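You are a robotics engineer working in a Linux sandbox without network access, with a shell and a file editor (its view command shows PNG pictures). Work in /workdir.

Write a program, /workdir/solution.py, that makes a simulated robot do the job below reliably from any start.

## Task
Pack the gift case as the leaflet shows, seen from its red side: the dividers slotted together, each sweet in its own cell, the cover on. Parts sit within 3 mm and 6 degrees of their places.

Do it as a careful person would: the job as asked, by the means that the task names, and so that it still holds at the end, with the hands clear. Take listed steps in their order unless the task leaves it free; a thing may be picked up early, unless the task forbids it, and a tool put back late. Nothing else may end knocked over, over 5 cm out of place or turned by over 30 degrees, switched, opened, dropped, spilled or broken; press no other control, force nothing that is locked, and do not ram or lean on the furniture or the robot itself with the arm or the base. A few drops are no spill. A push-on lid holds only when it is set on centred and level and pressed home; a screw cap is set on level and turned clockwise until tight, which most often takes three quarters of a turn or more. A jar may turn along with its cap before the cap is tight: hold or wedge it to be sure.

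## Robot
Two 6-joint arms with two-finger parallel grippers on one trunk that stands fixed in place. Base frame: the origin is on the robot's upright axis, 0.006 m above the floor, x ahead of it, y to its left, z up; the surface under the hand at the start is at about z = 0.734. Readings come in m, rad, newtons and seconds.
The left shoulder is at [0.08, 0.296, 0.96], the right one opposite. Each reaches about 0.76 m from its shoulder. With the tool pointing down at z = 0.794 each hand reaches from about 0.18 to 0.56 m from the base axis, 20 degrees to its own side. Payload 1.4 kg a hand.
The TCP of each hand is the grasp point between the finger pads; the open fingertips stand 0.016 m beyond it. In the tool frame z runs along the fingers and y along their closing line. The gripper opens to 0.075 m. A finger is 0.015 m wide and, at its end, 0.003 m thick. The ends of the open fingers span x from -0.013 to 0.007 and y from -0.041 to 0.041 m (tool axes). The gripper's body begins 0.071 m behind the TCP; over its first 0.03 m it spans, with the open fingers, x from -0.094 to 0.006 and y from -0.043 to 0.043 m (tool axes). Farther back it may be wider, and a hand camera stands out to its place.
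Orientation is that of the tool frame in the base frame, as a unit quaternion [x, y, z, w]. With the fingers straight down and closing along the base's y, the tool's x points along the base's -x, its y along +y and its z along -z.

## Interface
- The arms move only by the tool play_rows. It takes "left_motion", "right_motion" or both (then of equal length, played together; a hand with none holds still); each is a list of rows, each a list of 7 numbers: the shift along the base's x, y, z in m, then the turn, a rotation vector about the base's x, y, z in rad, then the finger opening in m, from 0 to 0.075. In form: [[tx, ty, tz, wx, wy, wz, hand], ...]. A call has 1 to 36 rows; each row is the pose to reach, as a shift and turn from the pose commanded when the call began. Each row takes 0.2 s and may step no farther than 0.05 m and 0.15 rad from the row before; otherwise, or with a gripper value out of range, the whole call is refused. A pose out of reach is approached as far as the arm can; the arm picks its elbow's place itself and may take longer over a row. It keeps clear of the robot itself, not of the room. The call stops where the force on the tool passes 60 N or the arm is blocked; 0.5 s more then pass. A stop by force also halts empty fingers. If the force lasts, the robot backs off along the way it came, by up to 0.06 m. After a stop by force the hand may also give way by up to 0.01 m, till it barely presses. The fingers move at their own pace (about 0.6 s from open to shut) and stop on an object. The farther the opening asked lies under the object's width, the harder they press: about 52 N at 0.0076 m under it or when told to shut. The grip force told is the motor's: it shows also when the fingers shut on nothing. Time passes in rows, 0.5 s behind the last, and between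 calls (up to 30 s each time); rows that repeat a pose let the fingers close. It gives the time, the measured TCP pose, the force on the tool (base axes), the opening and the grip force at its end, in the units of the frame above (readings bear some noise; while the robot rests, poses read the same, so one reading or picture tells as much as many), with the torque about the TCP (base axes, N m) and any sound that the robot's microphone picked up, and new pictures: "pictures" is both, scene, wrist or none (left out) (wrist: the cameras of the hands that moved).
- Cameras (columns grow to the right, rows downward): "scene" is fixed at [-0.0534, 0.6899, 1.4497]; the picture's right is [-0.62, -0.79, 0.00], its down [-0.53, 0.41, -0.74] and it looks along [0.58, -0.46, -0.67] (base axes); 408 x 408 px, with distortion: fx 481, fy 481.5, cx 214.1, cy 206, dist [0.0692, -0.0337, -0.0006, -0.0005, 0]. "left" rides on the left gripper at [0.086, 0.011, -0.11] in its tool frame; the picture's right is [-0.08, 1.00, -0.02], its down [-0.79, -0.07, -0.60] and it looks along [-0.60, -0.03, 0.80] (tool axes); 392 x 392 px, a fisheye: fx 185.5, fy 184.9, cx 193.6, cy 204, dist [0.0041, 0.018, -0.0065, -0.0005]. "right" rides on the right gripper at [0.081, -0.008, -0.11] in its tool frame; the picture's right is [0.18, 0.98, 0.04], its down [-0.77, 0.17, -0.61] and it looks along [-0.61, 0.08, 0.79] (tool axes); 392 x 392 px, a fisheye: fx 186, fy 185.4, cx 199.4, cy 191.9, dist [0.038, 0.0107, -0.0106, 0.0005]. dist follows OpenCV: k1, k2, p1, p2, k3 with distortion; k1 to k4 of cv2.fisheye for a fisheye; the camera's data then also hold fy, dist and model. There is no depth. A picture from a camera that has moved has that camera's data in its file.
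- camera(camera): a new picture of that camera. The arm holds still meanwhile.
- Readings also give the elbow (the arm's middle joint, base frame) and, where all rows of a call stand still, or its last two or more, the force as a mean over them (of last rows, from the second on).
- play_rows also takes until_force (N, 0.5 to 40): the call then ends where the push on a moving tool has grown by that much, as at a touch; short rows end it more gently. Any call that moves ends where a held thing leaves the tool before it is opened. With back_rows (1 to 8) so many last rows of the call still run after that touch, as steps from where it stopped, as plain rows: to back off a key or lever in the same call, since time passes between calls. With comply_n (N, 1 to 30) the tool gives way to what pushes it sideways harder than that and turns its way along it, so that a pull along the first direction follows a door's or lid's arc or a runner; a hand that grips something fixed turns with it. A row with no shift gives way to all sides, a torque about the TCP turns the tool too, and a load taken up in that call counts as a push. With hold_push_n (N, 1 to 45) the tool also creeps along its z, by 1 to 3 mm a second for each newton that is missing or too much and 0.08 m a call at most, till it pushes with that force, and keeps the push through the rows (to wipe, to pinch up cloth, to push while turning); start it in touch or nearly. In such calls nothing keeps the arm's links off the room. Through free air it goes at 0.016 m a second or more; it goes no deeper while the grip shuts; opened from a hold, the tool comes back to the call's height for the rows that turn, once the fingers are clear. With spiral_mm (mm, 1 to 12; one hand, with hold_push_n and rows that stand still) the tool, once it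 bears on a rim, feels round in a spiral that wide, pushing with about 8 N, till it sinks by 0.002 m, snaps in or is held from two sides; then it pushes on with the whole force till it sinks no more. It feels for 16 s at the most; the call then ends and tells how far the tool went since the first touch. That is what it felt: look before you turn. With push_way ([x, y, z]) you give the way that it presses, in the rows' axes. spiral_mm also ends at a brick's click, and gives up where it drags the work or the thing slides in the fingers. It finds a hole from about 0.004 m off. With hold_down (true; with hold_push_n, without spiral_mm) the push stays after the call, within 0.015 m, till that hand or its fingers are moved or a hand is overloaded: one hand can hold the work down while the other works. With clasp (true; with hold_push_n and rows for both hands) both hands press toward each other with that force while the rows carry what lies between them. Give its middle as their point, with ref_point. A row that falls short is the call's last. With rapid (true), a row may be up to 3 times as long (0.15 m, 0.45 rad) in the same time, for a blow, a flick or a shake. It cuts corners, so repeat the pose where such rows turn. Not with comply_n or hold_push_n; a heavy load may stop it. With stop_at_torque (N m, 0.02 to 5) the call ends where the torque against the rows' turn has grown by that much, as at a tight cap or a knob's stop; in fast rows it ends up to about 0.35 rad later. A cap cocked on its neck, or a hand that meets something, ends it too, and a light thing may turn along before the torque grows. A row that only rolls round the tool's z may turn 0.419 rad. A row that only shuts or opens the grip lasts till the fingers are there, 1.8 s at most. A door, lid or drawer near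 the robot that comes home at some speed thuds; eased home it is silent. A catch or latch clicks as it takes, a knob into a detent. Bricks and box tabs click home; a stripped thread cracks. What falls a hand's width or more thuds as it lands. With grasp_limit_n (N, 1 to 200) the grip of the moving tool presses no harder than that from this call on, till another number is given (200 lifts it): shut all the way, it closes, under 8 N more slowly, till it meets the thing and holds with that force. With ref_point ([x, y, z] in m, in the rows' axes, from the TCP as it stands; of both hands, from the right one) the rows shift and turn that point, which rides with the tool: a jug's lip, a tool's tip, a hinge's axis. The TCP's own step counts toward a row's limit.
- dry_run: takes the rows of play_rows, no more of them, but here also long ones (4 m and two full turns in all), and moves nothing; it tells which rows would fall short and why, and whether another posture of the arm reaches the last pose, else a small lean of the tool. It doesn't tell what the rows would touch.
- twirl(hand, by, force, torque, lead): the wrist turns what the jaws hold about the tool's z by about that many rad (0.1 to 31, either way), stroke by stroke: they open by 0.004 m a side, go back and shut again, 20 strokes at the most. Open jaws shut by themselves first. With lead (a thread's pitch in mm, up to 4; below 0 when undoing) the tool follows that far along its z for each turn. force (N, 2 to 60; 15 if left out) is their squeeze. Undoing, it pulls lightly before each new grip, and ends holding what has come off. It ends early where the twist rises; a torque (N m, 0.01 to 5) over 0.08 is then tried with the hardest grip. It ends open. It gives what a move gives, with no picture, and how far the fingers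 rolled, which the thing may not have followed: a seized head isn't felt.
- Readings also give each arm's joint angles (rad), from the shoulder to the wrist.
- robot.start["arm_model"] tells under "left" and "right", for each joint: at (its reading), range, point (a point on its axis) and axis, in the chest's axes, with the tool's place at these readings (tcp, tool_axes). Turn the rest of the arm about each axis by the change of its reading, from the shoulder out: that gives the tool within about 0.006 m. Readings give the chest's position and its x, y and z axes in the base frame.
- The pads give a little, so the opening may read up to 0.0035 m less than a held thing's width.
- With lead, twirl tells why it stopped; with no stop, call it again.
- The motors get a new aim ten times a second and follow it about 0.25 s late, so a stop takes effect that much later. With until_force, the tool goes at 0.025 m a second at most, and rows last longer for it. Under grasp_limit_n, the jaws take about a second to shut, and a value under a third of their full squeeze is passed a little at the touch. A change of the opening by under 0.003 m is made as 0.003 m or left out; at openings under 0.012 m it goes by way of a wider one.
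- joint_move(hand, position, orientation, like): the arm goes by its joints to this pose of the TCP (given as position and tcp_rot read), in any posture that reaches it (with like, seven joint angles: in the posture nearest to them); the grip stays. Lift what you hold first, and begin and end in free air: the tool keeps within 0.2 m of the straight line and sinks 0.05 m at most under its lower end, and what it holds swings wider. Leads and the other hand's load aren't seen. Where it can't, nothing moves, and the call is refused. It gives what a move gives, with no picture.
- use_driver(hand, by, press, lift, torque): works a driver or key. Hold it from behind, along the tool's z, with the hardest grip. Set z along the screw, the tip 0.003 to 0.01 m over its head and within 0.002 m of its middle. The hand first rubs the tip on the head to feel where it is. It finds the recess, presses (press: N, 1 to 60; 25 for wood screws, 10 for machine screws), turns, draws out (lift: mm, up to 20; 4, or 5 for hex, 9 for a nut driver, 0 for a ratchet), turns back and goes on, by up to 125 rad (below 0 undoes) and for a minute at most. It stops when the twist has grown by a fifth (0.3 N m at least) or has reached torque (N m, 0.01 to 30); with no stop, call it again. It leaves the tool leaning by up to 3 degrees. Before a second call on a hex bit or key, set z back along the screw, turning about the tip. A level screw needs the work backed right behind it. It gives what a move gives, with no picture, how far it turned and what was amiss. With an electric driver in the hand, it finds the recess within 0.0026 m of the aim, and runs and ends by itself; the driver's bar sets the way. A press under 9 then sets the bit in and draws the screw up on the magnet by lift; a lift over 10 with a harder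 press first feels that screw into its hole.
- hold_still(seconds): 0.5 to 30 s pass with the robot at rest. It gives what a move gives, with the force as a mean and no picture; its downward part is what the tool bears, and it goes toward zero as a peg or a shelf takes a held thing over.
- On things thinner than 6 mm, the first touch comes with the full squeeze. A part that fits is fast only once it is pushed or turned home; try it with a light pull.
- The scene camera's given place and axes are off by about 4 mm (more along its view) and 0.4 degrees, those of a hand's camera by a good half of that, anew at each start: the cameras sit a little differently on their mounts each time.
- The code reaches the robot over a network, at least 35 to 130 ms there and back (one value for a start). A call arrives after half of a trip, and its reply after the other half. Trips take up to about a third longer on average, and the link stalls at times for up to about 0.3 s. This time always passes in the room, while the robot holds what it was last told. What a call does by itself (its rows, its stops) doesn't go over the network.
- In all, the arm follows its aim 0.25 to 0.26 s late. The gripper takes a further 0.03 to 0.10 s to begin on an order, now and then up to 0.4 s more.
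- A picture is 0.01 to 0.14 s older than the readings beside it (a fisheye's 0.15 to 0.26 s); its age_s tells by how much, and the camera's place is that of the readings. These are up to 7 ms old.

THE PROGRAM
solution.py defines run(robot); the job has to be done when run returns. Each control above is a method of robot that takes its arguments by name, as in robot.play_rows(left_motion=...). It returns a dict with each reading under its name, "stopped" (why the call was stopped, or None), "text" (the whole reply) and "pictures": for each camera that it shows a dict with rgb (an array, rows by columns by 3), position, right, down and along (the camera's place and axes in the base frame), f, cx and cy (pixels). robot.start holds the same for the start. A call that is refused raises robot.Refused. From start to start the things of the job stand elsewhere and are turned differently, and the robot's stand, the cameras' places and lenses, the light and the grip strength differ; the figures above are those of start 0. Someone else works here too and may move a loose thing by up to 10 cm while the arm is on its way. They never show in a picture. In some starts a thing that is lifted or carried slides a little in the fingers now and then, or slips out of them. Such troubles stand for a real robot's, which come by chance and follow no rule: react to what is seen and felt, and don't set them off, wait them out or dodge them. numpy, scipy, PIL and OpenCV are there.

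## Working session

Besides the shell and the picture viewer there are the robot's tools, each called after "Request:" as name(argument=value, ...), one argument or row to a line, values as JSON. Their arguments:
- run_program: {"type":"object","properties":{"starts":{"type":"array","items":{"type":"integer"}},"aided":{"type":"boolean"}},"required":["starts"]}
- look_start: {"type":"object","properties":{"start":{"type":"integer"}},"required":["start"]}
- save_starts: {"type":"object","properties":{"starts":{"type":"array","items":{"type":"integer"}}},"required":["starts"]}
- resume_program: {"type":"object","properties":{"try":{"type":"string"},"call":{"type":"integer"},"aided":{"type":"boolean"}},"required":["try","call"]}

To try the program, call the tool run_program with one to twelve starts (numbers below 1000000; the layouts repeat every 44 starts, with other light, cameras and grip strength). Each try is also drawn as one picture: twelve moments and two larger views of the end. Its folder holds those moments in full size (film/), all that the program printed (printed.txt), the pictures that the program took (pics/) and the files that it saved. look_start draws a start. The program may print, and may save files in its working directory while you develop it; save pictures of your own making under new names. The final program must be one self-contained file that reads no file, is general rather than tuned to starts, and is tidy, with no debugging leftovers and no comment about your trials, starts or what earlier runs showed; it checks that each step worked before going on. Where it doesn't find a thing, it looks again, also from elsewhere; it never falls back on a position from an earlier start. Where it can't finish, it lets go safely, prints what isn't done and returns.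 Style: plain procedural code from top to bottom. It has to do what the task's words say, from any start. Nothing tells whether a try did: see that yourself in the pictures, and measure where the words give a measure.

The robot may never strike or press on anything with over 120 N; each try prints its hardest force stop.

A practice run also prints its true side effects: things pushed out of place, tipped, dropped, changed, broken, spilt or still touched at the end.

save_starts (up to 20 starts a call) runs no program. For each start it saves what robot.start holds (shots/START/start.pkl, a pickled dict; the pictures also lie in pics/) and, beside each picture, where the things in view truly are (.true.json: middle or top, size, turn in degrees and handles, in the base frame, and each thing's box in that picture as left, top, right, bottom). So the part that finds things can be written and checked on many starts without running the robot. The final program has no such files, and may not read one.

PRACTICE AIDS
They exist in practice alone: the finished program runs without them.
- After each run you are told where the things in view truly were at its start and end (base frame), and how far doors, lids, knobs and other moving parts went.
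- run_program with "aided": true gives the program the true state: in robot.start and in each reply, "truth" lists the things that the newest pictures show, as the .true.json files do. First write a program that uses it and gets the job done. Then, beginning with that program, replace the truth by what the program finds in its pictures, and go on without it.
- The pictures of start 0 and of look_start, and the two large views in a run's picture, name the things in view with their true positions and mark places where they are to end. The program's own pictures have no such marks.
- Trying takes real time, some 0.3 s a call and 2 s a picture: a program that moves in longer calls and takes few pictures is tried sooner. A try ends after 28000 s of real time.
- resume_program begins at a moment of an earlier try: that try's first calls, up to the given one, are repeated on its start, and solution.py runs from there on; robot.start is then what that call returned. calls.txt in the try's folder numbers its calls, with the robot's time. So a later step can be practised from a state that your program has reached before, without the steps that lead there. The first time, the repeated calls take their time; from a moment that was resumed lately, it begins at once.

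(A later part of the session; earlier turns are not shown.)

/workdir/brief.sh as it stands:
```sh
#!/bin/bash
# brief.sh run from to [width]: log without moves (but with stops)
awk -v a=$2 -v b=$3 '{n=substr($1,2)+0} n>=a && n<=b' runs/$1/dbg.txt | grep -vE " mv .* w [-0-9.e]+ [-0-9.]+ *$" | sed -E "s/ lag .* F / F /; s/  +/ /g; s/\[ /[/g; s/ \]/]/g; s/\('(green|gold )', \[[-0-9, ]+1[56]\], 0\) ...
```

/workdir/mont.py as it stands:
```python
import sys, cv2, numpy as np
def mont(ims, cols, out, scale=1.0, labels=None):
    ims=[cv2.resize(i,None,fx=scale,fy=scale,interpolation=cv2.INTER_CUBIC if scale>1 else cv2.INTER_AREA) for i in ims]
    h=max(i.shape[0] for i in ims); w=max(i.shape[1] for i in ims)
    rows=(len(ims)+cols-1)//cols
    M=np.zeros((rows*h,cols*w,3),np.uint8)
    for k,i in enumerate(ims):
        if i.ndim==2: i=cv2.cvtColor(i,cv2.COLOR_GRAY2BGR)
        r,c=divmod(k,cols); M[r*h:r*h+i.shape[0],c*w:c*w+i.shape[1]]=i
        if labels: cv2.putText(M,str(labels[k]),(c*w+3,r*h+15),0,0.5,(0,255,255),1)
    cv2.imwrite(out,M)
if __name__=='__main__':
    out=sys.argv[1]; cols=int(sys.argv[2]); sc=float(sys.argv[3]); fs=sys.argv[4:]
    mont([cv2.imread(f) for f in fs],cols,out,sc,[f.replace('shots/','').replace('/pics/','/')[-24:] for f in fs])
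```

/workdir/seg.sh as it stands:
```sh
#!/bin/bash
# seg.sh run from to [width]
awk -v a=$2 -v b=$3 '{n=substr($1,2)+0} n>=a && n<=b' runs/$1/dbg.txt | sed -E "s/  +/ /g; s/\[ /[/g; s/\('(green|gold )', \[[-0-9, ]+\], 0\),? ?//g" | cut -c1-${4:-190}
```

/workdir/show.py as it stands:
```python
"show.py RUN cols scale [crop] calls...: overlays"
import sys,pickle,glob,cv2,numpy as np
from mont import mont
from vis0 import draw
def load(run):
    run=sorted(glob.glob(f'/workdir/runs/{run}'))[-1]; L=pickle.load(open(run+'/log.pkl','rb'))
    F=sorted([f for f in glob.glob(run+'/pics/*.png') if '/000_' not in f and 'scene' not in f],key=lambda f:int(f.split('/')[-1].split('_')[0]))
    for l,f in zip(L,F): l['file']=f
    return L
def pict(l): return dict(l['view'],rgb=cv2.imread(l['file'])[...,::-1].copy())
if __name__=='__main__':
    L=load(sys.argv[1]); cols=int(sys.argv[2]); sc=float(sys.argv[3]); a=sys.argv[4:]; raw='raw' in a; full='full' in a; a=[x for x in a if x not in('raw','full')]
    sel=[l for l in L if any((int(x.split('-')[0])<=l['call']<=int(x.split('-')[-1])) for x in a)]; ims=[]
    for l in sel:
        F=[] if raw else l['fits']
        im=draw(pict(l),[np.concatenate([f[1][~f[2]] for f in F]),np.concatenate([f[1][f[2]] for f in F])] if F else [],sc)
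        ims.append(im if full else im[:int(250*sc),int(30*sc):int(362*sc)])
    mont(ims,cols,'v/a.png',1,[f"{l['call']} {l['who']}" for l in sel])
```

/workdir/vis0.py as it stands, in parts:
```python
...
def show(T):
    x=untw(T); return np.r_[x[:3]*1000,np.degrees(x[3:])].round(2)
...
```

View /workdir/v/a.png

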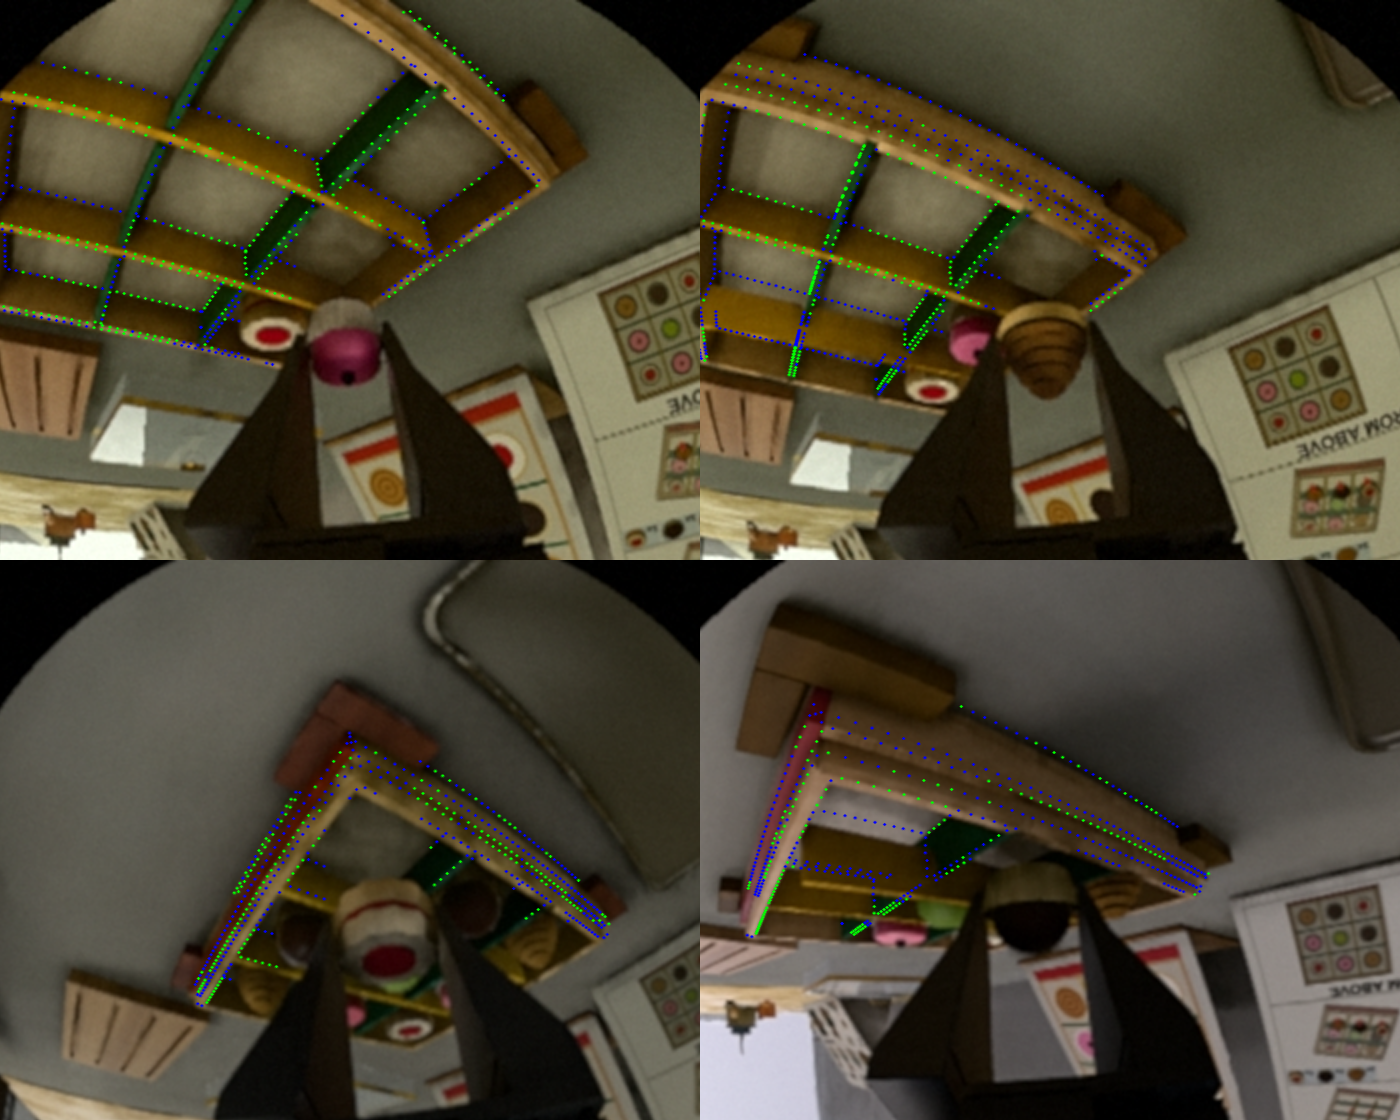

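```bash
cd /workdir && cat crop.py; python3 crop.py 6 45 2 016_start20:164,167,191,198,205,219; grep " result " runs/015_start2[01]/dbg.txt | sed -E 's/stopped.*hand\)[^[]*//; s/runs.015_start//; s/.dbg.txt:\[[0-9]+\] result//; s/  +/ /g' | grep -E "^2. 1[14] " | cut -c1-110
```

```text
"crop.py cols half scale run:call,call ... : raw and overlay crops round the item/held fit"
import sys,cv2,numpy as np,show
from mont import mont
from vis0 import draw
cols,half,sc=map(int,sys.argv[1:4]); ims=[];names=[]
for a in sys.argv[4:]:
    run,calls=a.split(':'); L={l['call']:l for l in show.load(run)}
    for c in map(int,calls.split(',')):
        l=L[c]; f=[f for f in l['fits'] if f[0] in('item','held')][0]; u,v=(f[1].mean(0)).astype(int); u=np.clip(u,half,392-half); v=np.clip(v,half,392-half)
        for pts in ([],[f[1][~f[2]],f[1][f[2]]]):
            ims.append(draw(show.pict(l),pts,sc)[(v-half)*sc:(v+half)*sc,(u-half)*sc:(u+half)*sc]); names.append(f'{run[-2:]}:{c}')
mont(ims,cols,'v/a.png',1,names)
20 11 7 24 [-0.13 0.1 -0.42] 31.3 0.0288 2.3 0.0288 1.7 [-2.2 1.1 26.9] 1
20 11 10 24 [-0.82 0.18 -0.33] 30.7 0.0283 1.8 0.0283 2 [-2.2 0. 28. ] 1
20 11 13 24 [-0.12 -0.24 -0.18] 31.2 0.0288 1.3 0.0288 0.8 [-3.2 1.1 28. ] 1
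20 11 16 24 [0.63 0.79 0.08] 30.4 0.028 1.5 0.028 2 [-3.2 0. 29. ] 0
20 11 19 24 [-0.24 -0. -0.26] 28 0.0258 2.4 0.0258 2 [-2.2 1. 29. ] 0
20 14 7 24 [-0.23 -0.1 0.78] 0 0 15.9 0 16.1 [0. 0. 0.] 0
20 14 10 24 [-0.36 -0.06 -0.52] 30.1 0.0277 4.8 0.0277 5.1 [-3.2 0. 27.9] 1
20 14 13 24 [-0.2 0.8 0.15] 31.6 0.0291 1.2 0.0291 2.1 [-3.2 2.1 26.9] 1
20 14 16 24 [ 0.16 -0.65 0.16] 31.9 0.0294 1.3 0.0294 1.1 [-2.2 2.1 27.9] 1
20 14 19 24 [ 0.61 -0.88 -0.53] 28.9 0.0266 1.7 0.0266 1.9 [-3.2 1.1 26.9] 0
21 11 7 24 [-0.39 0.3 -0.53] 30.3 0.0323 1.8 0.0323 2.1 [-1.8 0. 26.2] 0
21 11 10 24 [ 0.64 -0.17 -0.38] 30 0.032 2.3 0.032 2.4 [-1. 0. 25.3] 0
21 11 13 24 [-0.82 0.12 -0.34] 30.3 0.0323 1.6 0.0323 2.2 [-2.8 1. 25.3] 1
21 11 16 24 [-0.27 0.17 0.25] 26.9 0.0286 2.9 0.0286 3 [ 1.8 1. 23.4] 1
21 11 19 24 [-0.81 0.19 0.15] 28.1 0.0299 1.8 0 21.5 [3.7 0. 0. ] 0
21 14 7 24 [-0.21 0.55 0.25] 33.2 0.0354 1.8 0.0354 1.8 [-2.8 0. 26.2] 0
21 14 10 24 [-0.96 0.33 -0.25] 33.2 0.0354 2 0.0357 1.4 [-2.8 0.9 25.3] 1
21 14 13 24 [-0.07 0.24 -0.47] 32.8 0.035 1.7 0.035 2.3 [-1.8 1. 26.2] 0
21 14 16 24 [-0.5 0.73 -0.12] 33.2 0.0354 2 0.0354 1.7 [-3.7 0.9 25.3] 0
21 14 19 24 [0.72 0.29 0.13] 0 0 3.5 0 3.1 [30.8 4.7 0. ] 0
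```

View /workdir/v/a.png

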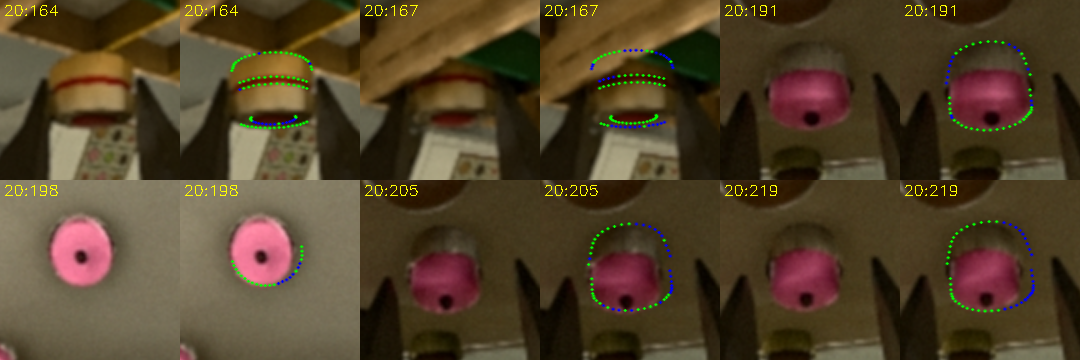

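```bash
cd /workdir && ./brief.sh 016_start7 169 182;  echo; ./brief.sh 016_start25 154 162; echo; ./brief.sh 016_start36 152 162; echo; ./brief.sh 016_start9 360 385 | grep -v "sweet 1[0124]"; echo; ./brief.sh 016_start0 30 125 | grep -v " fit " | cut -c1-120 | head -50
```

```text
[169] fit case 0.77 680 [-0.9 -0.9 0.6 -0.0 -0.4 -0.2]
[169] fit held 0.7 273 [-0.72 0.7 -2.2 1.9 0.3 -0.0]
[169] inspect 0.6996 [-0.72 -0.1 -0.5 -1.1 0.0 -0.6] [('gold ', [0, 28, 15], 1), ]
[169] STEP back row of sweets
[171] sweet 11 0.9405 [0.18 -1.8]
[171] sweet 11 0.8981 [0.75 -0.7]
[171] sweet 12 1.098 [2.11 0.]
[171] sweet 12 1.1 [2.38 -2.4]
[171] sweet 14 0.8897 [2.6 0.56]
[171] fit item 0.93 89 [-0.8 -1.2 0.9 0. -0.0 0.0]
[171] result (2, 2) 12 [-122.2 300.1 4.] 420.7 ('jam b', [-117.9, 297.6, 15.0], 0)
[171] plan left 6.353 [44. 18.19 3.1] [0. 0. 0.]
[174] fit item 0.87 119 [-1.1 -0.4 -0.2 0. 0.0 -0.0]
[177] fit item 0 114 [0.04 0.2 -1.1 0.0 -0.1 0.0]
[182] sweet 11 0.9367 [35.68 -25.8]
[182] sweet 11 0.8885 [-0.21 1.6]
[182] sweet 12 1.091 [0. 2.11]
[182] sweet 12 1.1 [-0.22 1.6]
[182] sweet 14 0.909 [1.9 -0.46]
[182] fit item 0.92 87 [-0.3 -1.7 0.5 0.0 -0.0 -0.]
[182] result (2, 2) 12 [-122.6 300.4 4.] 421.2 ('jam b', [-117.9, 297.6, 15.0], 0)
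[182] plan left 6.365 [44. 18.2 3.2] [0. 0. 0.]

[154] fit case 0.72 819 [0.4 -0.3 1.3 -0.2 -0.0 0.0]
[154] fit held 0.67 275 [0.3 0.1 -1.8 0.3 0.8 0.0]
[154] inspect 0.6691 [-0.14 0.4 -0.3 -0.7 -0.2 -0.0] []
[154] STEP back row of sweets
[156] sweet 10 0.5218 [-27.37 -109.4]
[160] sweet 10 0.3011 [7.65 -1.6]
[160] sweet 10 0.7965 [31.28 103.6]
[160] sweet 11 0.9288 [1.92 -1.7]
[160] sweet 12 1.099 [3.96 0.3]
[160] sweet 12 1.093 [5.54 -1.6]
[160] sweet 14 0.9504 [5.73 -1.4]

[152] fit case 0.59 678 [0.9 -1.7 0.5 -0.0 -0.1 0.0]
[152] fit held 0.75 250 [-1.5 0.4 -1.6 1.4 0.1 0.1]
[152] inspect 0.748 [-1.5 0.07 -0.8 1.5 -0.2 -0.2] [('gold ', [1, -28, 16], 1), ]
[152] STEP back row of sweets
[155] sweet 10 0.8197 [1.95 3.8]
[155] sweet 10 0.5046 [9.67 -3.9]
[155] sweet 12 1.1 [0. -1.93]
[155] sweet 12 1.082 [3.85 -1.9]
[155] sweet 14 0.8996 [1.92 -5.8]
[155] fit item 1 85 [0.66 0.1 2.6 0.0 -0.0 -0.0]
[155] result (2, 2) 12 [-159.9 394.5 4.1] 482.1 ('jam b', [-158.2, 395.1, 15.5], 0)
[155] plan left 8.139 [48. 18.32 -34.1] [0. 0. 0.]
[158] fit item 0.91 120 [-2.8 -0.6 -0.5 0.0 -0.1 0.0]
[161] fit item 0 97 [5.44 2.1 -2.7 0.2 0.1 -0.0]

[361] fit case 0.77 708 [-0.6 0.7 -0.3 0.3 -0.1 0.0]
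[361] fit item 0.93 60 [-3.2 -0.4 0.4 -0.0 0.0 -0.0]
[361] result (1, 1) 14 [0.7 -0.3 5.8] 0.7478 ('marzi', [0.0, 0.0, 19.2], 0)
[363] sweet 13 0.4028 [-6.26 4.1]
[363] sweet 13 0.4834 [62.6 -37.56]
[363] fit item 0.47 68 [1. -1.0 -0.3 -0.0 0.0 -0.0]
[365] sweet 13 0.7873 [14.6 -4.17]
[365] sweet 13 0.3345 [-6.26 2.0]
[365] fit item 0 69 [-2.93 -3.2 3.8 0.0 -0.0 0.0]
[367] sweet 13 0.4422 [-25.04 -22.9]
[369] sweet 13 0.5245 [8.35 25.0]
[371] sweet 13 0.5288 [0. 4.17]
[371] fit item 0.46 70 [-0.7 -2.9 -1.0 -0.1 0.0 0.0]
[373] sweet 13 0.6589 [16.69 -2.0]
[373] sweet 13 0.3267 [0. -4.17]
[373] fit item 0 75 [-1.36 5.6 -2.9 0.0 0.0 0.0]
[375] sweet 13 0.4358 [-33.38 -100.1]
[377] sweet 13 0.5335 [25.04 95.9]
[379] sweet 13 0.4178 [-10.43 6.2]
[379] fit item 0.4 70 [0.98 -0.8 -1.9 -0.0 0.0 -0.0]
[381] sweet 13 0.7754 [18.78 -6.2]
[381] sweet 13 0.3105 [0. 4.17]
[381] fit item 0 76 [0.09 7.2 -0.8 0.1 -0.0 0.]
[383] sweet 13 0.4477 [-35.47 -95.9]
[385] sweet 13 0.7098 [25.04 93.8]

[30] card 0.8647 [12 13 10 13 14 11 10 11 12]
[30] sweet 10 0.8333 [56.91 9.4]
[30] sweet 10 0.8786 [-45.53 70.1]
[30] sweet 11 0.8688 [136.58 -39.8]
[30] sweet 11 0.8667 [26.56 -51.2]
[30] sweet 12 1.095 [49.32 66.3]
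[30] sweet 12 1.083 [111.92 20.8]
[30] sweet 13 0.8943 [-30.35 -58.8]
[30] sweet 13 0.8802 [115.71 89.1]
[30] sweet 14 0.8794 [0. 0.]
[30] STEP green divider
[30] plan left 1.5 [-9.18 0. 23.2 0. 145.0 0.] [180. 0. 180. 0.]
[34] find rack 0.8015 0.4914 -0.129 0.1047
[34] slots {0: 4, 1: 4, 2: 5, 3: 5}
[34] plan left 1.25 [-8. 0. 24.0 0. 150.0 0.] [180. 0. 180. 0.]
[48] try
[49] now [-5. 0. 0. 23.28 35.2] [0 0 0 0 0] [-7.6 2.6 1.8 26.4 37.7]
[53] now [-4.41 0.7 0.9 15.1 27.2]
[54] now [0. 0. 0. 14.28 25.2] [0. 2. 0.6 0. 0.] [13.6 -2.2 1.2 19.4 24.0]
[55] now [0.5 0. 0. 14.28 17.2] [0 0 2 0 0] [12.9 -4.2 -1.1 18.5 16.1]
[56] now [0. 0. 0. 14.28 25.2] [0. 3. 1. 0. 0.] [13.2 -0.7 2.1 22.2 26.3]
[57] now [0.5 0. 0. 14.28 17.2] [0 0 3 0 0] [11.7 -3.8 -1.2 17.9 15.9]
[58] now [0. 0. 0. 14.28 25.2] [0. 4. 1.3 0. 0.] [12.8 -0.2 2.5 24.9 29.3]
[59] now [0.5 0. 0. 14.28 17.2] [0 0 4 0 0] [11.8 -4.7 -3.1 17.7 15.8]
[59] result False [('green', [23, -8, 35], 2)]
[61] try
[62] now [-5. 0. 0. 23.28 35.2] [0 0 0 0 0] [-7.5 1.9 1.2 24.8 35.6]
[65] now [-4.41 0.0 -0.2 14.1 26.2]
[66] now [0. 0. 0. 14.28 25.2] [0. 2. 0.6 0. 0.] [14.8 -0.7 2.4 23.0 27.4]
[67] now [0.5 0. 0. 14.28 17.2] [0 0 2 0 0] [12.6 -3. -0.4 17.8 15.6]
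[68] now [0. 0. 0. 14.28 25.2] [0. 3. 1. 0. 0.] [12.4 -1.4 1.3 21.1 25.6]
[69] now [0.5 0. 0. 14.28 17.2] [0 0 3 0 0] [11.9 -3.8 -2.3 16.8 15.1]
[69] result True [('green', [28, -8, 35], 2)]
[70] now [0. 0. 0. 8.96 8.9] [0. 0. 0. 0. 0.] [9.2 -0.1 1.5 16.3 11.8]
[71] now [0. -0.33 -0.3 7.0 7.0] [0. 0. 0. 0. 0.] [9.3 -0.0 1.6 16.3 11.8]
[72] now [0. -0.72 -0.7 7.0 7.0] [0.5 1. 1. 0. 0.] [6.7 -1.4 -0.1 15.4 10.7]
[73] now [0. -0.34 -0.3 6.0 6.0] [0.5 1. 1. 0. 0.] [6.6 -0.7 0.2 15.3 10.4]
[74] now [0. -0.2 -0.2 5.92 5.9] [0.5 1. 1. 0. 0.] [6.2 -0.7 0.6 15.1 10.4]
[76] try
[77] now [-5. 0. 0. 23.3 35.3] [0 0 0 0 0] [-8.55 2.2 1.7 25.3 36.5]
[80] now [-4.88 -0.7 -0.6 14.2 27.0]
[81] now [0. 0. 0. 14.3 25.3] [0. 2. 0.67 0. 0.] [13.4 -2.0 0.7 16.9 21.7]
[82] now [0.5 0. 0. 14.3 17.3] [0 0 2 0 0] [11.71 -4.0 -2.3 16.8 15.5]
[82] result True [('green', [26, -8, 35], 2)]
[83] now [0. 0. 0. 9.18 9.1] [0. 0. 0. 0. 0.] [9.5 -0.3 1.7 15.9 10.9]
[84] now [0. -0.34 -0.3 6.4 6.4] [0. 0. 0. 0. 0.] [9.4 -0.1 1.9 15.7 10.7]
[85] now [0. -0.79 -0.7 6.2 6.2] [0.5 1. 1. 0. 0.] [7.5 -0.9 0.8 15.3 10.5]
[86] now [0. -0.77 -0.7 5.9 5.9] [0.5 1. 1. 0. 0.] [6.9 -0.5 0.4 15.1 10.4]
[87] now [0. -0.76 -0.7 5.7 5.7] [0.5 1. 1. 0. 0.] [6.0 -0.5 0.8 15.4 10.4]
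[89] try
```

```bash
cd /workdir && python3 - <<'E'
import show,cv2
from mont import mont
ims=[];n=[]
for r,cs in (('016_start25',(156,160)),('016_start9',(363,365,377)),('016_start36',(155,))):
    L={l['call']:l for l in show.load(r)}
    for c in cs: ims.append(cv2.imread(L[c]['file'])[:300]); n.append(f'{r[-2:]}:{c}')
mont(ims,3,'v/a.png',1,n)
E
./brief.sh 016_start25 28 31 | grep "sweet 10";./brief.sh 016_start25 161 201 | grep -v "sweet 1[1-4]" | head -12; ./seg.sh 016_start0 47 55 150; tail -30 runs/016_start0/dbg.txt | grep -E "inspect|plan" | cut -c1-150
```

```text
[31] sweet 10 0.5845 [11.76 35.2]
[31] sweet 10 0.5959 [-49.02 133.3]
[164] sweet 10 0.5166 [-31.28 -101.6]
[168] sweet 10 0.2509 [0. 0.]
[168] sweet 10 0.8238 [31.28 101.6]
[172] sweet 10 0.501 [95.8 -86.03]
[176] sweet 10 0.9395 [-25.42 1.9]
[176] sweet 10 0.8247 [-93.85 86.0]
[180] sweet 10 0.5709 [95.8 -86.03]
[184] sweet 10 0.9433 [1.96 -3.9]
[184] sweet 10 0.8391 [-93.85 86.0]
[188] sweet 10 0.5504 [93.85 -84.0]
[192] sweet 10 0.9414 [0. -0.]
[192] sweet 10 0.8294 [-93.85 82.1]
[47] mv l glide<insert_divider [572.8 98.3 805.4] lag [-1.1 -0.7 1.8] [5 -1 -8 12 11 4] F [-2.9, 0.2, 0.4] w 0.0026 52.2 
[48] fit held 0.99 108 [1.22 -0.29 -0.09 -0.4 -0.07 -0.07]
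[48] fit case 0.69 489 [-0.28 2.04 -2.52 0.6 0.26 0.11]
[48] try
[49] mv l work_in<enter_grooves [575. 106.3 799.5] lag [0.8 0.3 3. ] [-2 -7 3 -2 -4 -2] F [-0.2, 0.0, 0.2] w 0.0026 52.2 
[49] now [-5. 0. 0. 23.28 35.28] [0 0 0 0 0] [-7.64 2.69 1.85 26.49 37.78]
[50] mv l steer<enter_grooves [574.6 103.7 791.7] lag [1.9 0. 4.7] [-3 -6 -5 3 -6 0] F [0.8, 0.3, 0.4] w 0.0026 51.7 
[51] mv l steer<enter_grooves [572.7 103.9 786.5] lag [1.3 0.6 2.7] [-3 2 -13 10 -5 3] F [-2.3, 0.7, -0.5] w 0.0026 51.7 
[52] mv l steer<enter_grooves [572.2 104. 783.9] lag [0.4 1.2 -0.9] [-4 6 -8 5 -4 0] F [1.5, -0.5, -0.3] w 0.0026 52 
[53] mv l steer<enter_grooves [574. 102.8 788.6] lag [1.4 0.4 0.9] [-3 9 -20 12 -4 0] F [6.2, -1.7, 0.0] w 0.0026 52.3 
[53] now [-4.41 0.71 0.92 15.16 27.24]
[54] mv l work_in<enter_grooves [574.6 85.8 788.8] lag [-0.6 0.8 -2.1] [-2 10 -13 12 -3 -4] F [-2.4, 0.2, 0.3] w 0.0026 51.6 
[54] now [0. 0. 0. 14.28 25.28] [0. 2. 0.67 0. 0. ] [13.67 -2.27 1.21 19.45 24.08]
[55] mv l work_in<enter_grooves [572.4 87.4 783.9] lag [2.2 -3.2 5.5] [1 -3 -12 4 -12 -1] F [1.3, -0.7, 1.0] w 0.0026 51.4 
[55] now [0.5 0. 0. 14.28 17.28] [0 0 2 0 0] [12.91 -4.26 -1.13 18.56 16.13]
[715] inspect 0.8218 [ 0.56  6.09 -0.62 -2.68 -0.6  -5.23] [('green', [12, -2, 18], 91)]
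[717] inspect 0.5576 [ 0.02 11.   -6.59  9.95  6.19 -5.64] [('green', [12, -2, 18], 91)]
[717] plan left 5.9 [   5.47    0.     25.42   -0.   -160.01   -0.  ] [ 0. -2.  0.  0.]
```

View /workdir/v/a.png

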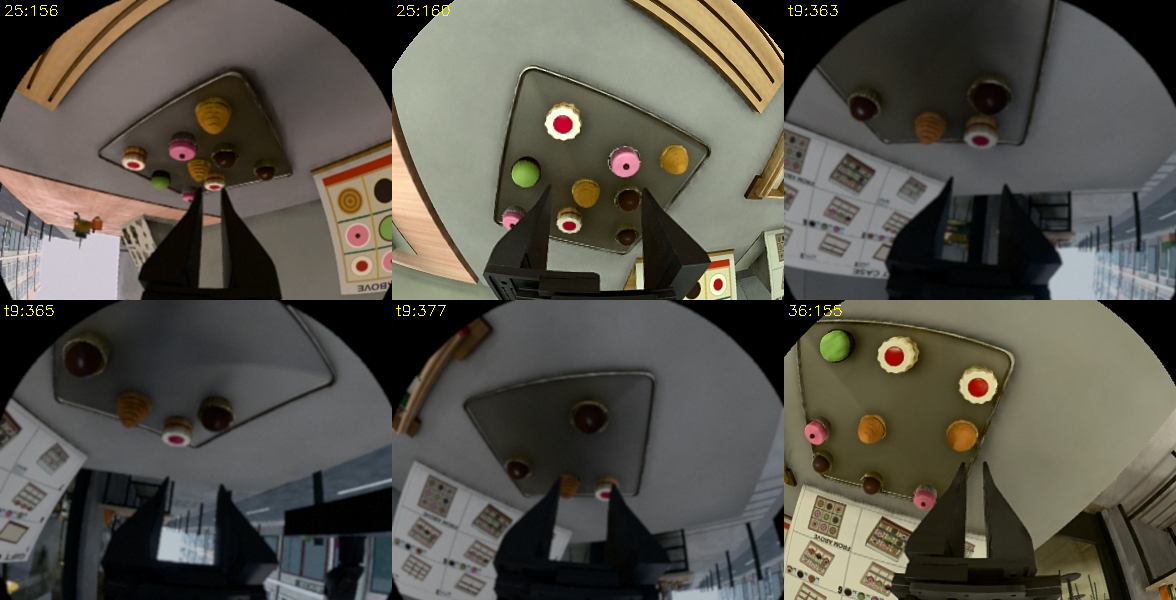

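```bash
cd /workdir && wc -l src/*.py && cat src/00_head.py src/10_geometry.py src/20_models.py
```

```text
    6 src/00_head.py
  167 src/10_geometry.py
  143 src/20_models.py
  184 src/30_edges.py
  118 src/40_estimate.py
  176 src/50_motion.py
  116 src/60_search.py
  134 src/65_survey.py
  246 src/70_dividers.py
  192 src/80_sweets.py
  124 src/85_cover.py
   43 src/90_run.py
 1649 total
import cv2
import numpy as np
from scipy.optimize import linear_sum_assignment
from scipy.spatial import ConvexHull
from scipy.spatial.transform import Rotation

# ---------------------------------------------------------------- rigid motions

MM = 0.001
DEG = np.pi / 180


def turn(v):
    return Rotation.from_rotvec(np.reshape(v, (-1, 3))).as_matrix().reshape(np.shape(v) + (3,))


def turn_vector(R):
    return Rotation.from_matrix(R.reshape(-1, 3, 3)).as_rotvec().reshape(R.shape[:-1])


def pose(R=np.eye(3), p=(0, 0, 0)):
    R, p = np.asarray(R), np.asarray(p)
    T = np.zeros(np.broadcast_shapes(R.shape[:-2], p.shape[:-1]) + (4, 4))
    T[..., :3, :3], T[..., :3, 3], T[..., 3, 3] = R, p, 1
    return T


def shift(x=0.0, y=0.0, z=0.0):
    return pose(p=np.stack(np.broadcast_arrays(x, y, z), -1))


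def spin(axis, angle):
    """The turn about the x, y or z axis; angle may be an array."""
    i, j = {"x": (1, 2), "y": (2, 0), "z": (0, 1)}[axis]
    T = np.tile(np.eye(4), np.shape(angle) + (1, 1))
    T[..., i, i] = T[..., j, j] = np.cos(angle)
    T[..., j, i] = np.sin(angle)
    T[..., i, j] = -np.sin(angle)
    return T


def inverse(T):
    R = np.swapaxes(T[..., :3, :3], -1, -2)
    return pose(R, -(R @ T[..., :3, 3:])[..., 0])


def carry(T, X):
    return np.asarray(X) @ T[:3, :3].T + T[:3, 3]


def from_six(x):
    return pose(turn(x[..., 3:6]), x[..., :3])


def to_six(T):
    return np.concatenate([T[..., :3, 3], turn_vector(T[..., :3, :3])], -1)


def unit(v):
    return v / (np.linalg.norm(v, axis=-1, keepdims=True) + 1e-12)


def wrap(angle, period=2 * np.pi):
    return (angle + period / 2) % period - period / 2


def pointing(yaw, pitch=0.0, lean=0.0):
    """The tool pointing down, its camera facing yaw, its fingers swung ahead by pitch and to the left by lean."""
    return spin("z", yaw) @ spin("x", lean) @ spin("y", np.pi - np.asarray(pitch))


# ---------------------------------------------------------------- cameras

def project(picture, X):
    k = picture["dist"]
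    x, y, z = X[..., 0], X[..., 1], X[..., 2]
    if picture["model"] == "fisheye":
        r = np.hypot(x, y) + 1e-12
        t = np.arctan2(r, z)
        t2 = np.minimum(t * t, 2.2)
        s = t * (1 + t2 * (k[0] + t2 * (k[1] + t2 * (k[2] + t2 * k[3])))) / r
        a, b = x * s, y * s
    else:
        x, y = x / np.maximum(z, MM), y / np.maximum(z, MM)
        r2 = np.minimum(x * x + y * y, 1)
        s = 1 + r2 * (k[0] + r2 * (k[1] + r2 * k[4]))
        a = x * s + 2 * k[2] * x * y + k[3] * (r2 + 2 * x * x)
        b = y * s + k[2] * (r2 + 2 * y * y) + 2 * k[3] * x * y
    return np.stack([picture["f"] * a + picture["cx"], picture["fy"] * b + picture["cy"]], -1)


def rays(picture, uv):
    """Unit directions, in the camera's axes, of the pixels of a hand's fisheye."""
    uv, k = np.asarray(uv, float), picture["dist"]
    a = (uv[..., 0] - picture["cx"]) / picture["f"]
    b = (uv[..., 1] - picture["cy"]) / picture["fy"]
    t = d = np.hypot(a, b) + 1e-12
    for _ in range(10):
        t2 = np.minimum(t * t, 2.2)
        t = d / (1 + t2 * (k[0] + t2 * (k[1] + t2 * (k[2] + t2 * k[3]))))
    return np.stack([a / d * np.sin(t), b / d * np.sin(t), np.cos(t)], -1)


def camera_pose(picture):
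    U, _, V = np.linalg.svd(np.c_[picture["right"], picture["down"], picture["along"]])
    return pose(U @ V, picture["position"])


def sample(image, uv, method=cv2.INTER_LINEAR):
    if uv.size == 0:
        return np.zeros(uv.shape[:-1] + image.shape[2:], image.dtype)
    grid = np.clip(uv, -9, 9999).reshape(len(uv), -1, 2).astype(np.float32)
    layers = image.reshape(image.shape[:2] + (-1,))
    values = [cv2.remap(layers[..., k], grid, None, method) for k in range(layers.shape[2])]
    return np.stack(values, -1).reshape(uv.shape[:-1] + image.shape[2:])


# ---------------------------------------------------------------- arm kinematics

def arm_links(start, hand):
    """Link lengths and joint limits, taken from the arm model."""
    model = start["arm_model"][hand]
    point, axis = np.array(model["point"]), np.array(model["axis"])
    tool = np.array(model["tool_axes"])
    wrist = point[5] + axis[5] * ((point[4] - point[5]) @ axis[5])
    upper, fore = point[3] - point[1], point[4] - point[3]
    limits = np.delete(np.array(model["range"]), 2, 0)
    return {
        "side": 1 if hand == "right" else -1,
        "root": np.r_[point[0, :2], start["chest position"][2] + point[1, 2]],
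        "offset": np.linalg.norm((point[1] - point[0])[:2]),
        "upper": np.linalg.norm(upper),
        "fore": np.linalg.norm(fore),
        "crank": model["at"][3] - np.arccos(unit(upper) @ unit(fore)),
        "wrist": np.linalg.norm(wrist - point[4]),
        "tcp": tool @ (np.array(model["tcp"]) - wrist) * [1, 0, 1],
        "low": limits[:, 0],
        "high": limits[:, 1],
    }


def tool_at(links, q):
    """Tool pose for joint angles (arrays of them too)."""
    q1, q2, q3, q4, q5, q6 = np.moveaxis(q, -1, 0)
    side = links["side"]
    angles = np.stack([q2, q2 + q3 - links["crank"], q2 + q3 + q4], -1)
    lengths = [links["upper"], links["fore"], links["wrist"]]
    return (shift(*links["root"]) @ spin("z", side * q1)
            @ shift(links["offset"] + np.sin(angles) @ lengths, 0, np.cos(angles) @ lengths)
            @ spin("y", angles[..., 2]) @ spin("x", side * (q5 - np.pi / 2)) @ spin("z", side * q6)
            @ shift(*links["tcp"]))


def joints_for(links, T):
    """Joint angles for tool poses, and the room (in m; 0.2 m to a radian) that is left to the nearest limit."""
    side = links["side"]
    wrist = T[..., :3, 3] - T[..., :3, :3] @ links["tcp"] - links["root"]
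    azimuth = np.arctan2(wrist[..., 1], wrist[..., 0])
    R = spin("z", -azimuth) @ T
    pitch = np.arctan2(R[..., 0, 2], R[..., 2, 2]) % (2 * np.pi)
    q5 = np.pi / 2 - side * np.arcsin(np.clip(R[..., 1, 2], -1, 1))
    q6 = side * np.arctan2(R[..., 1, 0], R[..., 1, 1])
    out = np.hypot(wrist[..., 0], wrist[..., 1]) - links["offset"] - links["wrist"] * np.sin(pitch)
    up = wrist[..., 2] - links["wrist"] * np.cos(pitch)
    a, b, span = links["upper"], links["fore"], np.hypot(out, up)
    bend = np.arccos(np.clip((span ** 2 - a * a - b * b) / (2 * a * b), -1, 1))
    q2 = np.arctan2(out, up) - np.arctan2(b * np.sin(bend), a + b * np.cos(bend))
    q3 = bend + links["crank"]
    q = np.stack([side * azimuth, q2, q3, pitch - q2 - q3, q5, q6], -1)
    room = 0.2 * np.minimum(q - links["low"], links["high"] - q).min(-1)
    return q, np.minimum(room, a + b - span)


# ---------------------------------------------------------------- shapes of the parts (mm, at size 1)

TABLE, WOOD, LINING, RED, GREEN, GOLD, RACK, FINGER, ANYTHING, OTHER = range(10)
BEEHIVE, PUNCH, JAM, RUM, MARZIPAN, BISCUIT, SEAL, BAND, CUP, CLUTTER = range(10, 20)

# Looks of each material against the table (see looks_of): on level faces, on upright faces, and how much they vary.
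MATERIALS = np.array([[[0.04, -0.06, -0.3], [0.04, -0.06, -0.3], [0.08, 0.14, 0.9]],
                      [[0.18, -0.28, 0.05], [0.26, -0.5, -0.65], [0.1, 0.22, 0.3]],
                      [[0.05, -0.08, 0.0], [0.05, -0.08, 0.0], [0.07, 0.11, 0.3]],
                      [[1.0, -0.2, -0.9], [1.1, -0.3, -1.4], [0.45, 0.35, 0.3]],
                      [[-0.6, -0.28, -0.7], [-0.6, -0.45, -1.5], [0.4, 0.35, 0.3]],
                      [[0.2, -1.0, -0.1], [0.3, -1.5, -1.1], [0.15, 0.6, 0.3]],
                      [[0.27, -0.4, -0.2], [0.35, -0.6, -0.9], [0.16, 0.35, 0.3]],
                      [[0.0, 0.0, -1.0], [0.0, 0.0, -1.0], [0.3, 0.3, 0.3]],
                      [[0.08, -0.15, 0.0], [0.08, -0.15, 0.0], [0.22, 0.3, 0.7]],
                      [[0.0, 0.0, 0.0], [0.0, 0.0, 0.0], [9, 9, 9]],
                      [[0.37, -0.85, -0.4], [0.37, -0.85, -0.4], [0.27, 1.0, 0.35]],
                      [[0.53, 0.27, 0.1], [0.53, 0.27, 0.1], [0.42, 0.5, 0.45]],
                      [[1.6, 0.3, -0.95], [1.6, 0.3, -0.95], [0.6, 0.5, 0.35]],
                      [[0.37, -0.4, -1.3], [0.37, -0.4, -1.3], [0.32, 0.75, 0.3]],
                      [[-0.22, -0.55, -0.1], [-0.22, -0.55, -0.1], [0.25, 0.7, 0.45]],
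                      [[0.08, -0.12, 0.3], [0.08, -0.12, 0.3], [0.2, 0.2, 0.3]],
                      [[0.17, -1.2, -0.65], [0.17, -1.2, -0.65], [0.1, 0.6, 0.3]],
                      [[0.13, -0.6, -0.2], [0.13, -0.6, -0.2], [0.12, 0.5, 0.5]],
                      [[0.2, -0.3, -0.5], [0.2, -0.3, -0.5], [1.1, 1.1, 1.1]],
                      [[0.0, -0.3, -0.5], [0.0, -0.3, -0.5], [1.1, 1.1, 1.1]]])

CASE_INNER, CASE_OUTER, CASE_FLOOR, CASE_STEP, CASE_TOP = 82.9, 92.0, 5.8, 18.3, 27.1
CELL = 56.2
DIVIDER_LENGTH = {GREEN: 169.5, GOLD: 164.0, OTHER: 176.0}
DIVIDER_HEIGHT, DIVIDER_THICKNESS, NOTCH = 20.2, 3.0, 4.0
DIVIDER_SEATS = [(GREEN, shift(CELL / 2, 0, CASE_FLOOR) @ spin("z", np.pi / 2)),
                 (GREEN, shift(-CELL / 2, 0, CASE_FLOOR) @ spin("z", np.pi / 2)),
                 (GOLD, shift(0, CELL / 2, CASE_FLOOR)), (GOLD, shift(0, -CELL / 2, CASE_FLOOR))]
TRAY_FLOOR, SWEET_RADIUS, SWEET_HEIGHT = 4.0, 17.9, 30.0
COVER_PLATE, COVER_TOP, KNOB, COVER_SEAT = 27.3, 47.3, 13.0, 19.2
RACK_SIZE, RACK_SLOTS, RACK_SEAT = (112.5, 201.0, 12.0), (-45.2, -15.1, 15.1, 45.2), 6.0
FINGERTIP = 16 * MM


def box(x, y, z):
    return np.array([[a, b, c] for a in x for b in y for c in z], float)


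def lathe(profile, sides=16):
    """Corners of the round solid with this profile of radii and heights."""
    angles = np.arange(sides) * 2 * np.pi / sides
    return np.array([[r * np.cos(a), r * np.sin(a), z] for r, z in profile for a in angles])


def make_model(solids, spacing=4.0, around=TABLE):
    """Bounding planes and edge points of convex solids, each given as its corners and its material."""
    planes, points, tangents = [], [], []
    for corners, material in solids:
        sides = np.unique(ConvexHull(corners).equations.round(5), axis=0)
        planes.append(sides * [1, 1, 1, MM])
        touches = (np.abs(corners @ sides[:, :3].T + sides[:, 3]) < 0.01).astype(int)
        for i, j in zip(*np.nonzero(np.triu(touches @ touches.T >= 2, 1))):
            edge = corners[j] - corners[i]
            count = int(np.linalg.norm(edge) / spacing) + 1 if material not in (ANYTHING, OTHER) else 0
            points.append(corners[i] + (np.arange(count)[:, None] + 0.5) / max(count, 1) * edge)
            tangents.append(np.tile(unit(edge), (count, 1)))
    most = max(map(len, planes))
    points, first = np.unique(np.concatenate(points).round(3), axis=0, return_index=True)
    return {"planes": np.array([np.resize(p, (most, 4)) for p in planes]),
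            "materials": np.array([material for _, material in solids]), "around": around,
            "points": points * MM, "tangents": np.concatenate(tangents)[first]}


def placed(solids, T):
    """The solids moved by a pose whose shift is in mm."""
    return [(carry(T, corners), material) for corners, material in solids]


def mitred_walls(profile, materials):
    wall = np.array([[-r, s * r, z] for r, z in profile for s in (1, -1)], float)
    return [(carry(spin("z", k * np.pi / 2), wall), material) for k, material in enumerate(materials)]


def case_solids():
    """The case and the corner blocks that hold it: the origin is on the table, x points away from the red side."""
    rim = [(CASE_INNER, 3), (CASE_INNER, CASE_TOP), (86.6, CASE_TOP), (88, 25.1), (88, 3)]
    step = [(r, z) for r in (88, CASE_OUTER) for z in (CASE_FLOOR, CASE_STEP)]
    foot = [(r, z) for r in (88, CASE_OUTER) for z in (0, CASE_FLOOR)]
    solids = mitred_walls(rim, [WOOD] * 4) + mitred_walls(step, [RED] + [WOOD] * 3) + mitred_walls(foot, [WOOD] * 4)
    solids.append((box((-CASE_INNER, CASE_INNER), (-CASE_INNER, CASE_INNER), (0, CASE_FLOOR)), LINING))
    block = [(box((64, 106), (92, 106), (0, 10)), OTHER), (box((92, 106), (64, 106), (0, 10)), OTHER)]
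    return solids + [solid for k in range(4) for solid in placed(block, spin("z", k * np.pi / 2))]


def divider_solids(material):
    """A divider along x, its origin in the middle of its lower edge; green is notched above, gold below."""
    end, half, thick = DIVIDER_LENGTH[material] / 2, DIVIDER_HEIGHT / 2, (-DIVIDER_THICKNESS / 2, DIVIDER_THICKNESS / 2)
    whole, notched = ((0, half), (half, 2 * half)) if material == GREEN else ((half, 2 * half), (0, half))
    near, far = (CELL - NOTCH) / 2, (CELL + NOTCH) / 2
    pieces = [box(x, thick, notched) for x in ((-end, -far), (-near, near), (far, end))]
    return [(corners, material) for corners in pieces + [box((-end, end), thick, whole)]]


def slot_pose(slot):
    return shift(RACK_SLOTS[slot], 0, RACK_SEAT) @ spin("z", np.pi / 2)


def rack_solids():
    x, y, z = RACK_SIZE
    return [(box((-x / 2, x / 2), (-y / 2, y / 2), (0, z)), RACK)]


def sweet_solids(kind):
    """The part of a sweet that tells its kind, and its cup or base."""
    arc = np.radians([-25, 0, 20, 40, 60, 80])
    parts = {BEEHIVE: [([(17.8, 0), (17.5, 5), (15.6, 12), (11.8, 20), (7, 26), (3.5, 29.1)], BEEHIVE)],
             PUNCH: [([(15.6, 10), (15.6, 22), (14.1, 23.5)], PUNCH), ([(14.8, 0), (16.8, 10.7)], CUP)],
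             JAM: [([(9.15, 15), (9.15, 21.5)], JAM), ([(17.05, 10.2), (17.05, 13)], JAM),
                   ([(16.2, 0), (17, 3), (17, 18.45), (15.95, 21.45)], CUP)],
             RUM: [(zip(13.6 * np.cos(arc), 14.8 + 14.3 * np.sin(arc)), RUM), ([(15, 0), (17.05, 13.8)], CUP)],
             MARZIPAN: [(zip(16.3 * np.cos(arc), 13.65 + 15.4 * np.sin(arc)), MARZIPAN), ([(15, 0), (17.9, 10.5)], CUP)]}[kind]
    return [(lathe(profile), material) for profile, material in parts]


def cover_solids():
    """All that shows of the clear cover is the gold seal on its knob, and from outside the gold band round its top."""
    band = [(r, z) for r in (91.5, 92.1) for z in (COVER_PLATE - 6, COVER_PLATE + 0.05)]
    body, seal = box((-91.5, 91.5), (-91.5, 91.5), (0, COVER_PLATE)), lathe([(KNOB, COVER_TOP - 0.5), (KNOB, COVER_TOP)], 24)
    return mitred_walls(band, [BAND] * 4) + [(body, ANYTHING), (seal, SEAL)]


def fingertip_solids(opening):
    """The ends of both fingers in tool axes; the opening is in mm."""
    tip = np.r_[box((6, -4.4), (0, 2.65), [15]), box((6, -30), (0, 7.5), [-12])] + [0, opening / 2, 0]
    return [(tip * [1, s, 1], FINGER) for s in (1, -1)] + [(box((-40, 7), (-50, 50), (-14, -11.5)), OTHER)]


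def hand_solids(opening):
    """Corners of the fingers and the gripper's body in tool axes (m)."""
    tip = [[6, 0, 16], [6, 3, 16], [-7, 0, 16], [-7, 3, 16]]
    waist = [[6, 1.5, -15], [6, 8, -15], [-36, 1.5, -15], [-36, 8, -15]]
    root = [[6, 4, -69], [6, 24, -49], [6, 24, -69], [-60, 3, -39], [-60, 18, -39], [-60, 4, -69], [-60, 24, -69]]
    finger = [np.array(tip + waist), np.array(waist + root), box((-95, -60), (4, 24), (-69, -48))]
    solids = [(part * MM + [0, opening / 2, 0]) * [1, s, 1] for part in finger for s in (1, -1)]
    return solids + [box((-95, 6), (-50, 50), (-90, -63)) * MM, box((-75, -14), (-33, 33), (-190, -90)) * MM]
```

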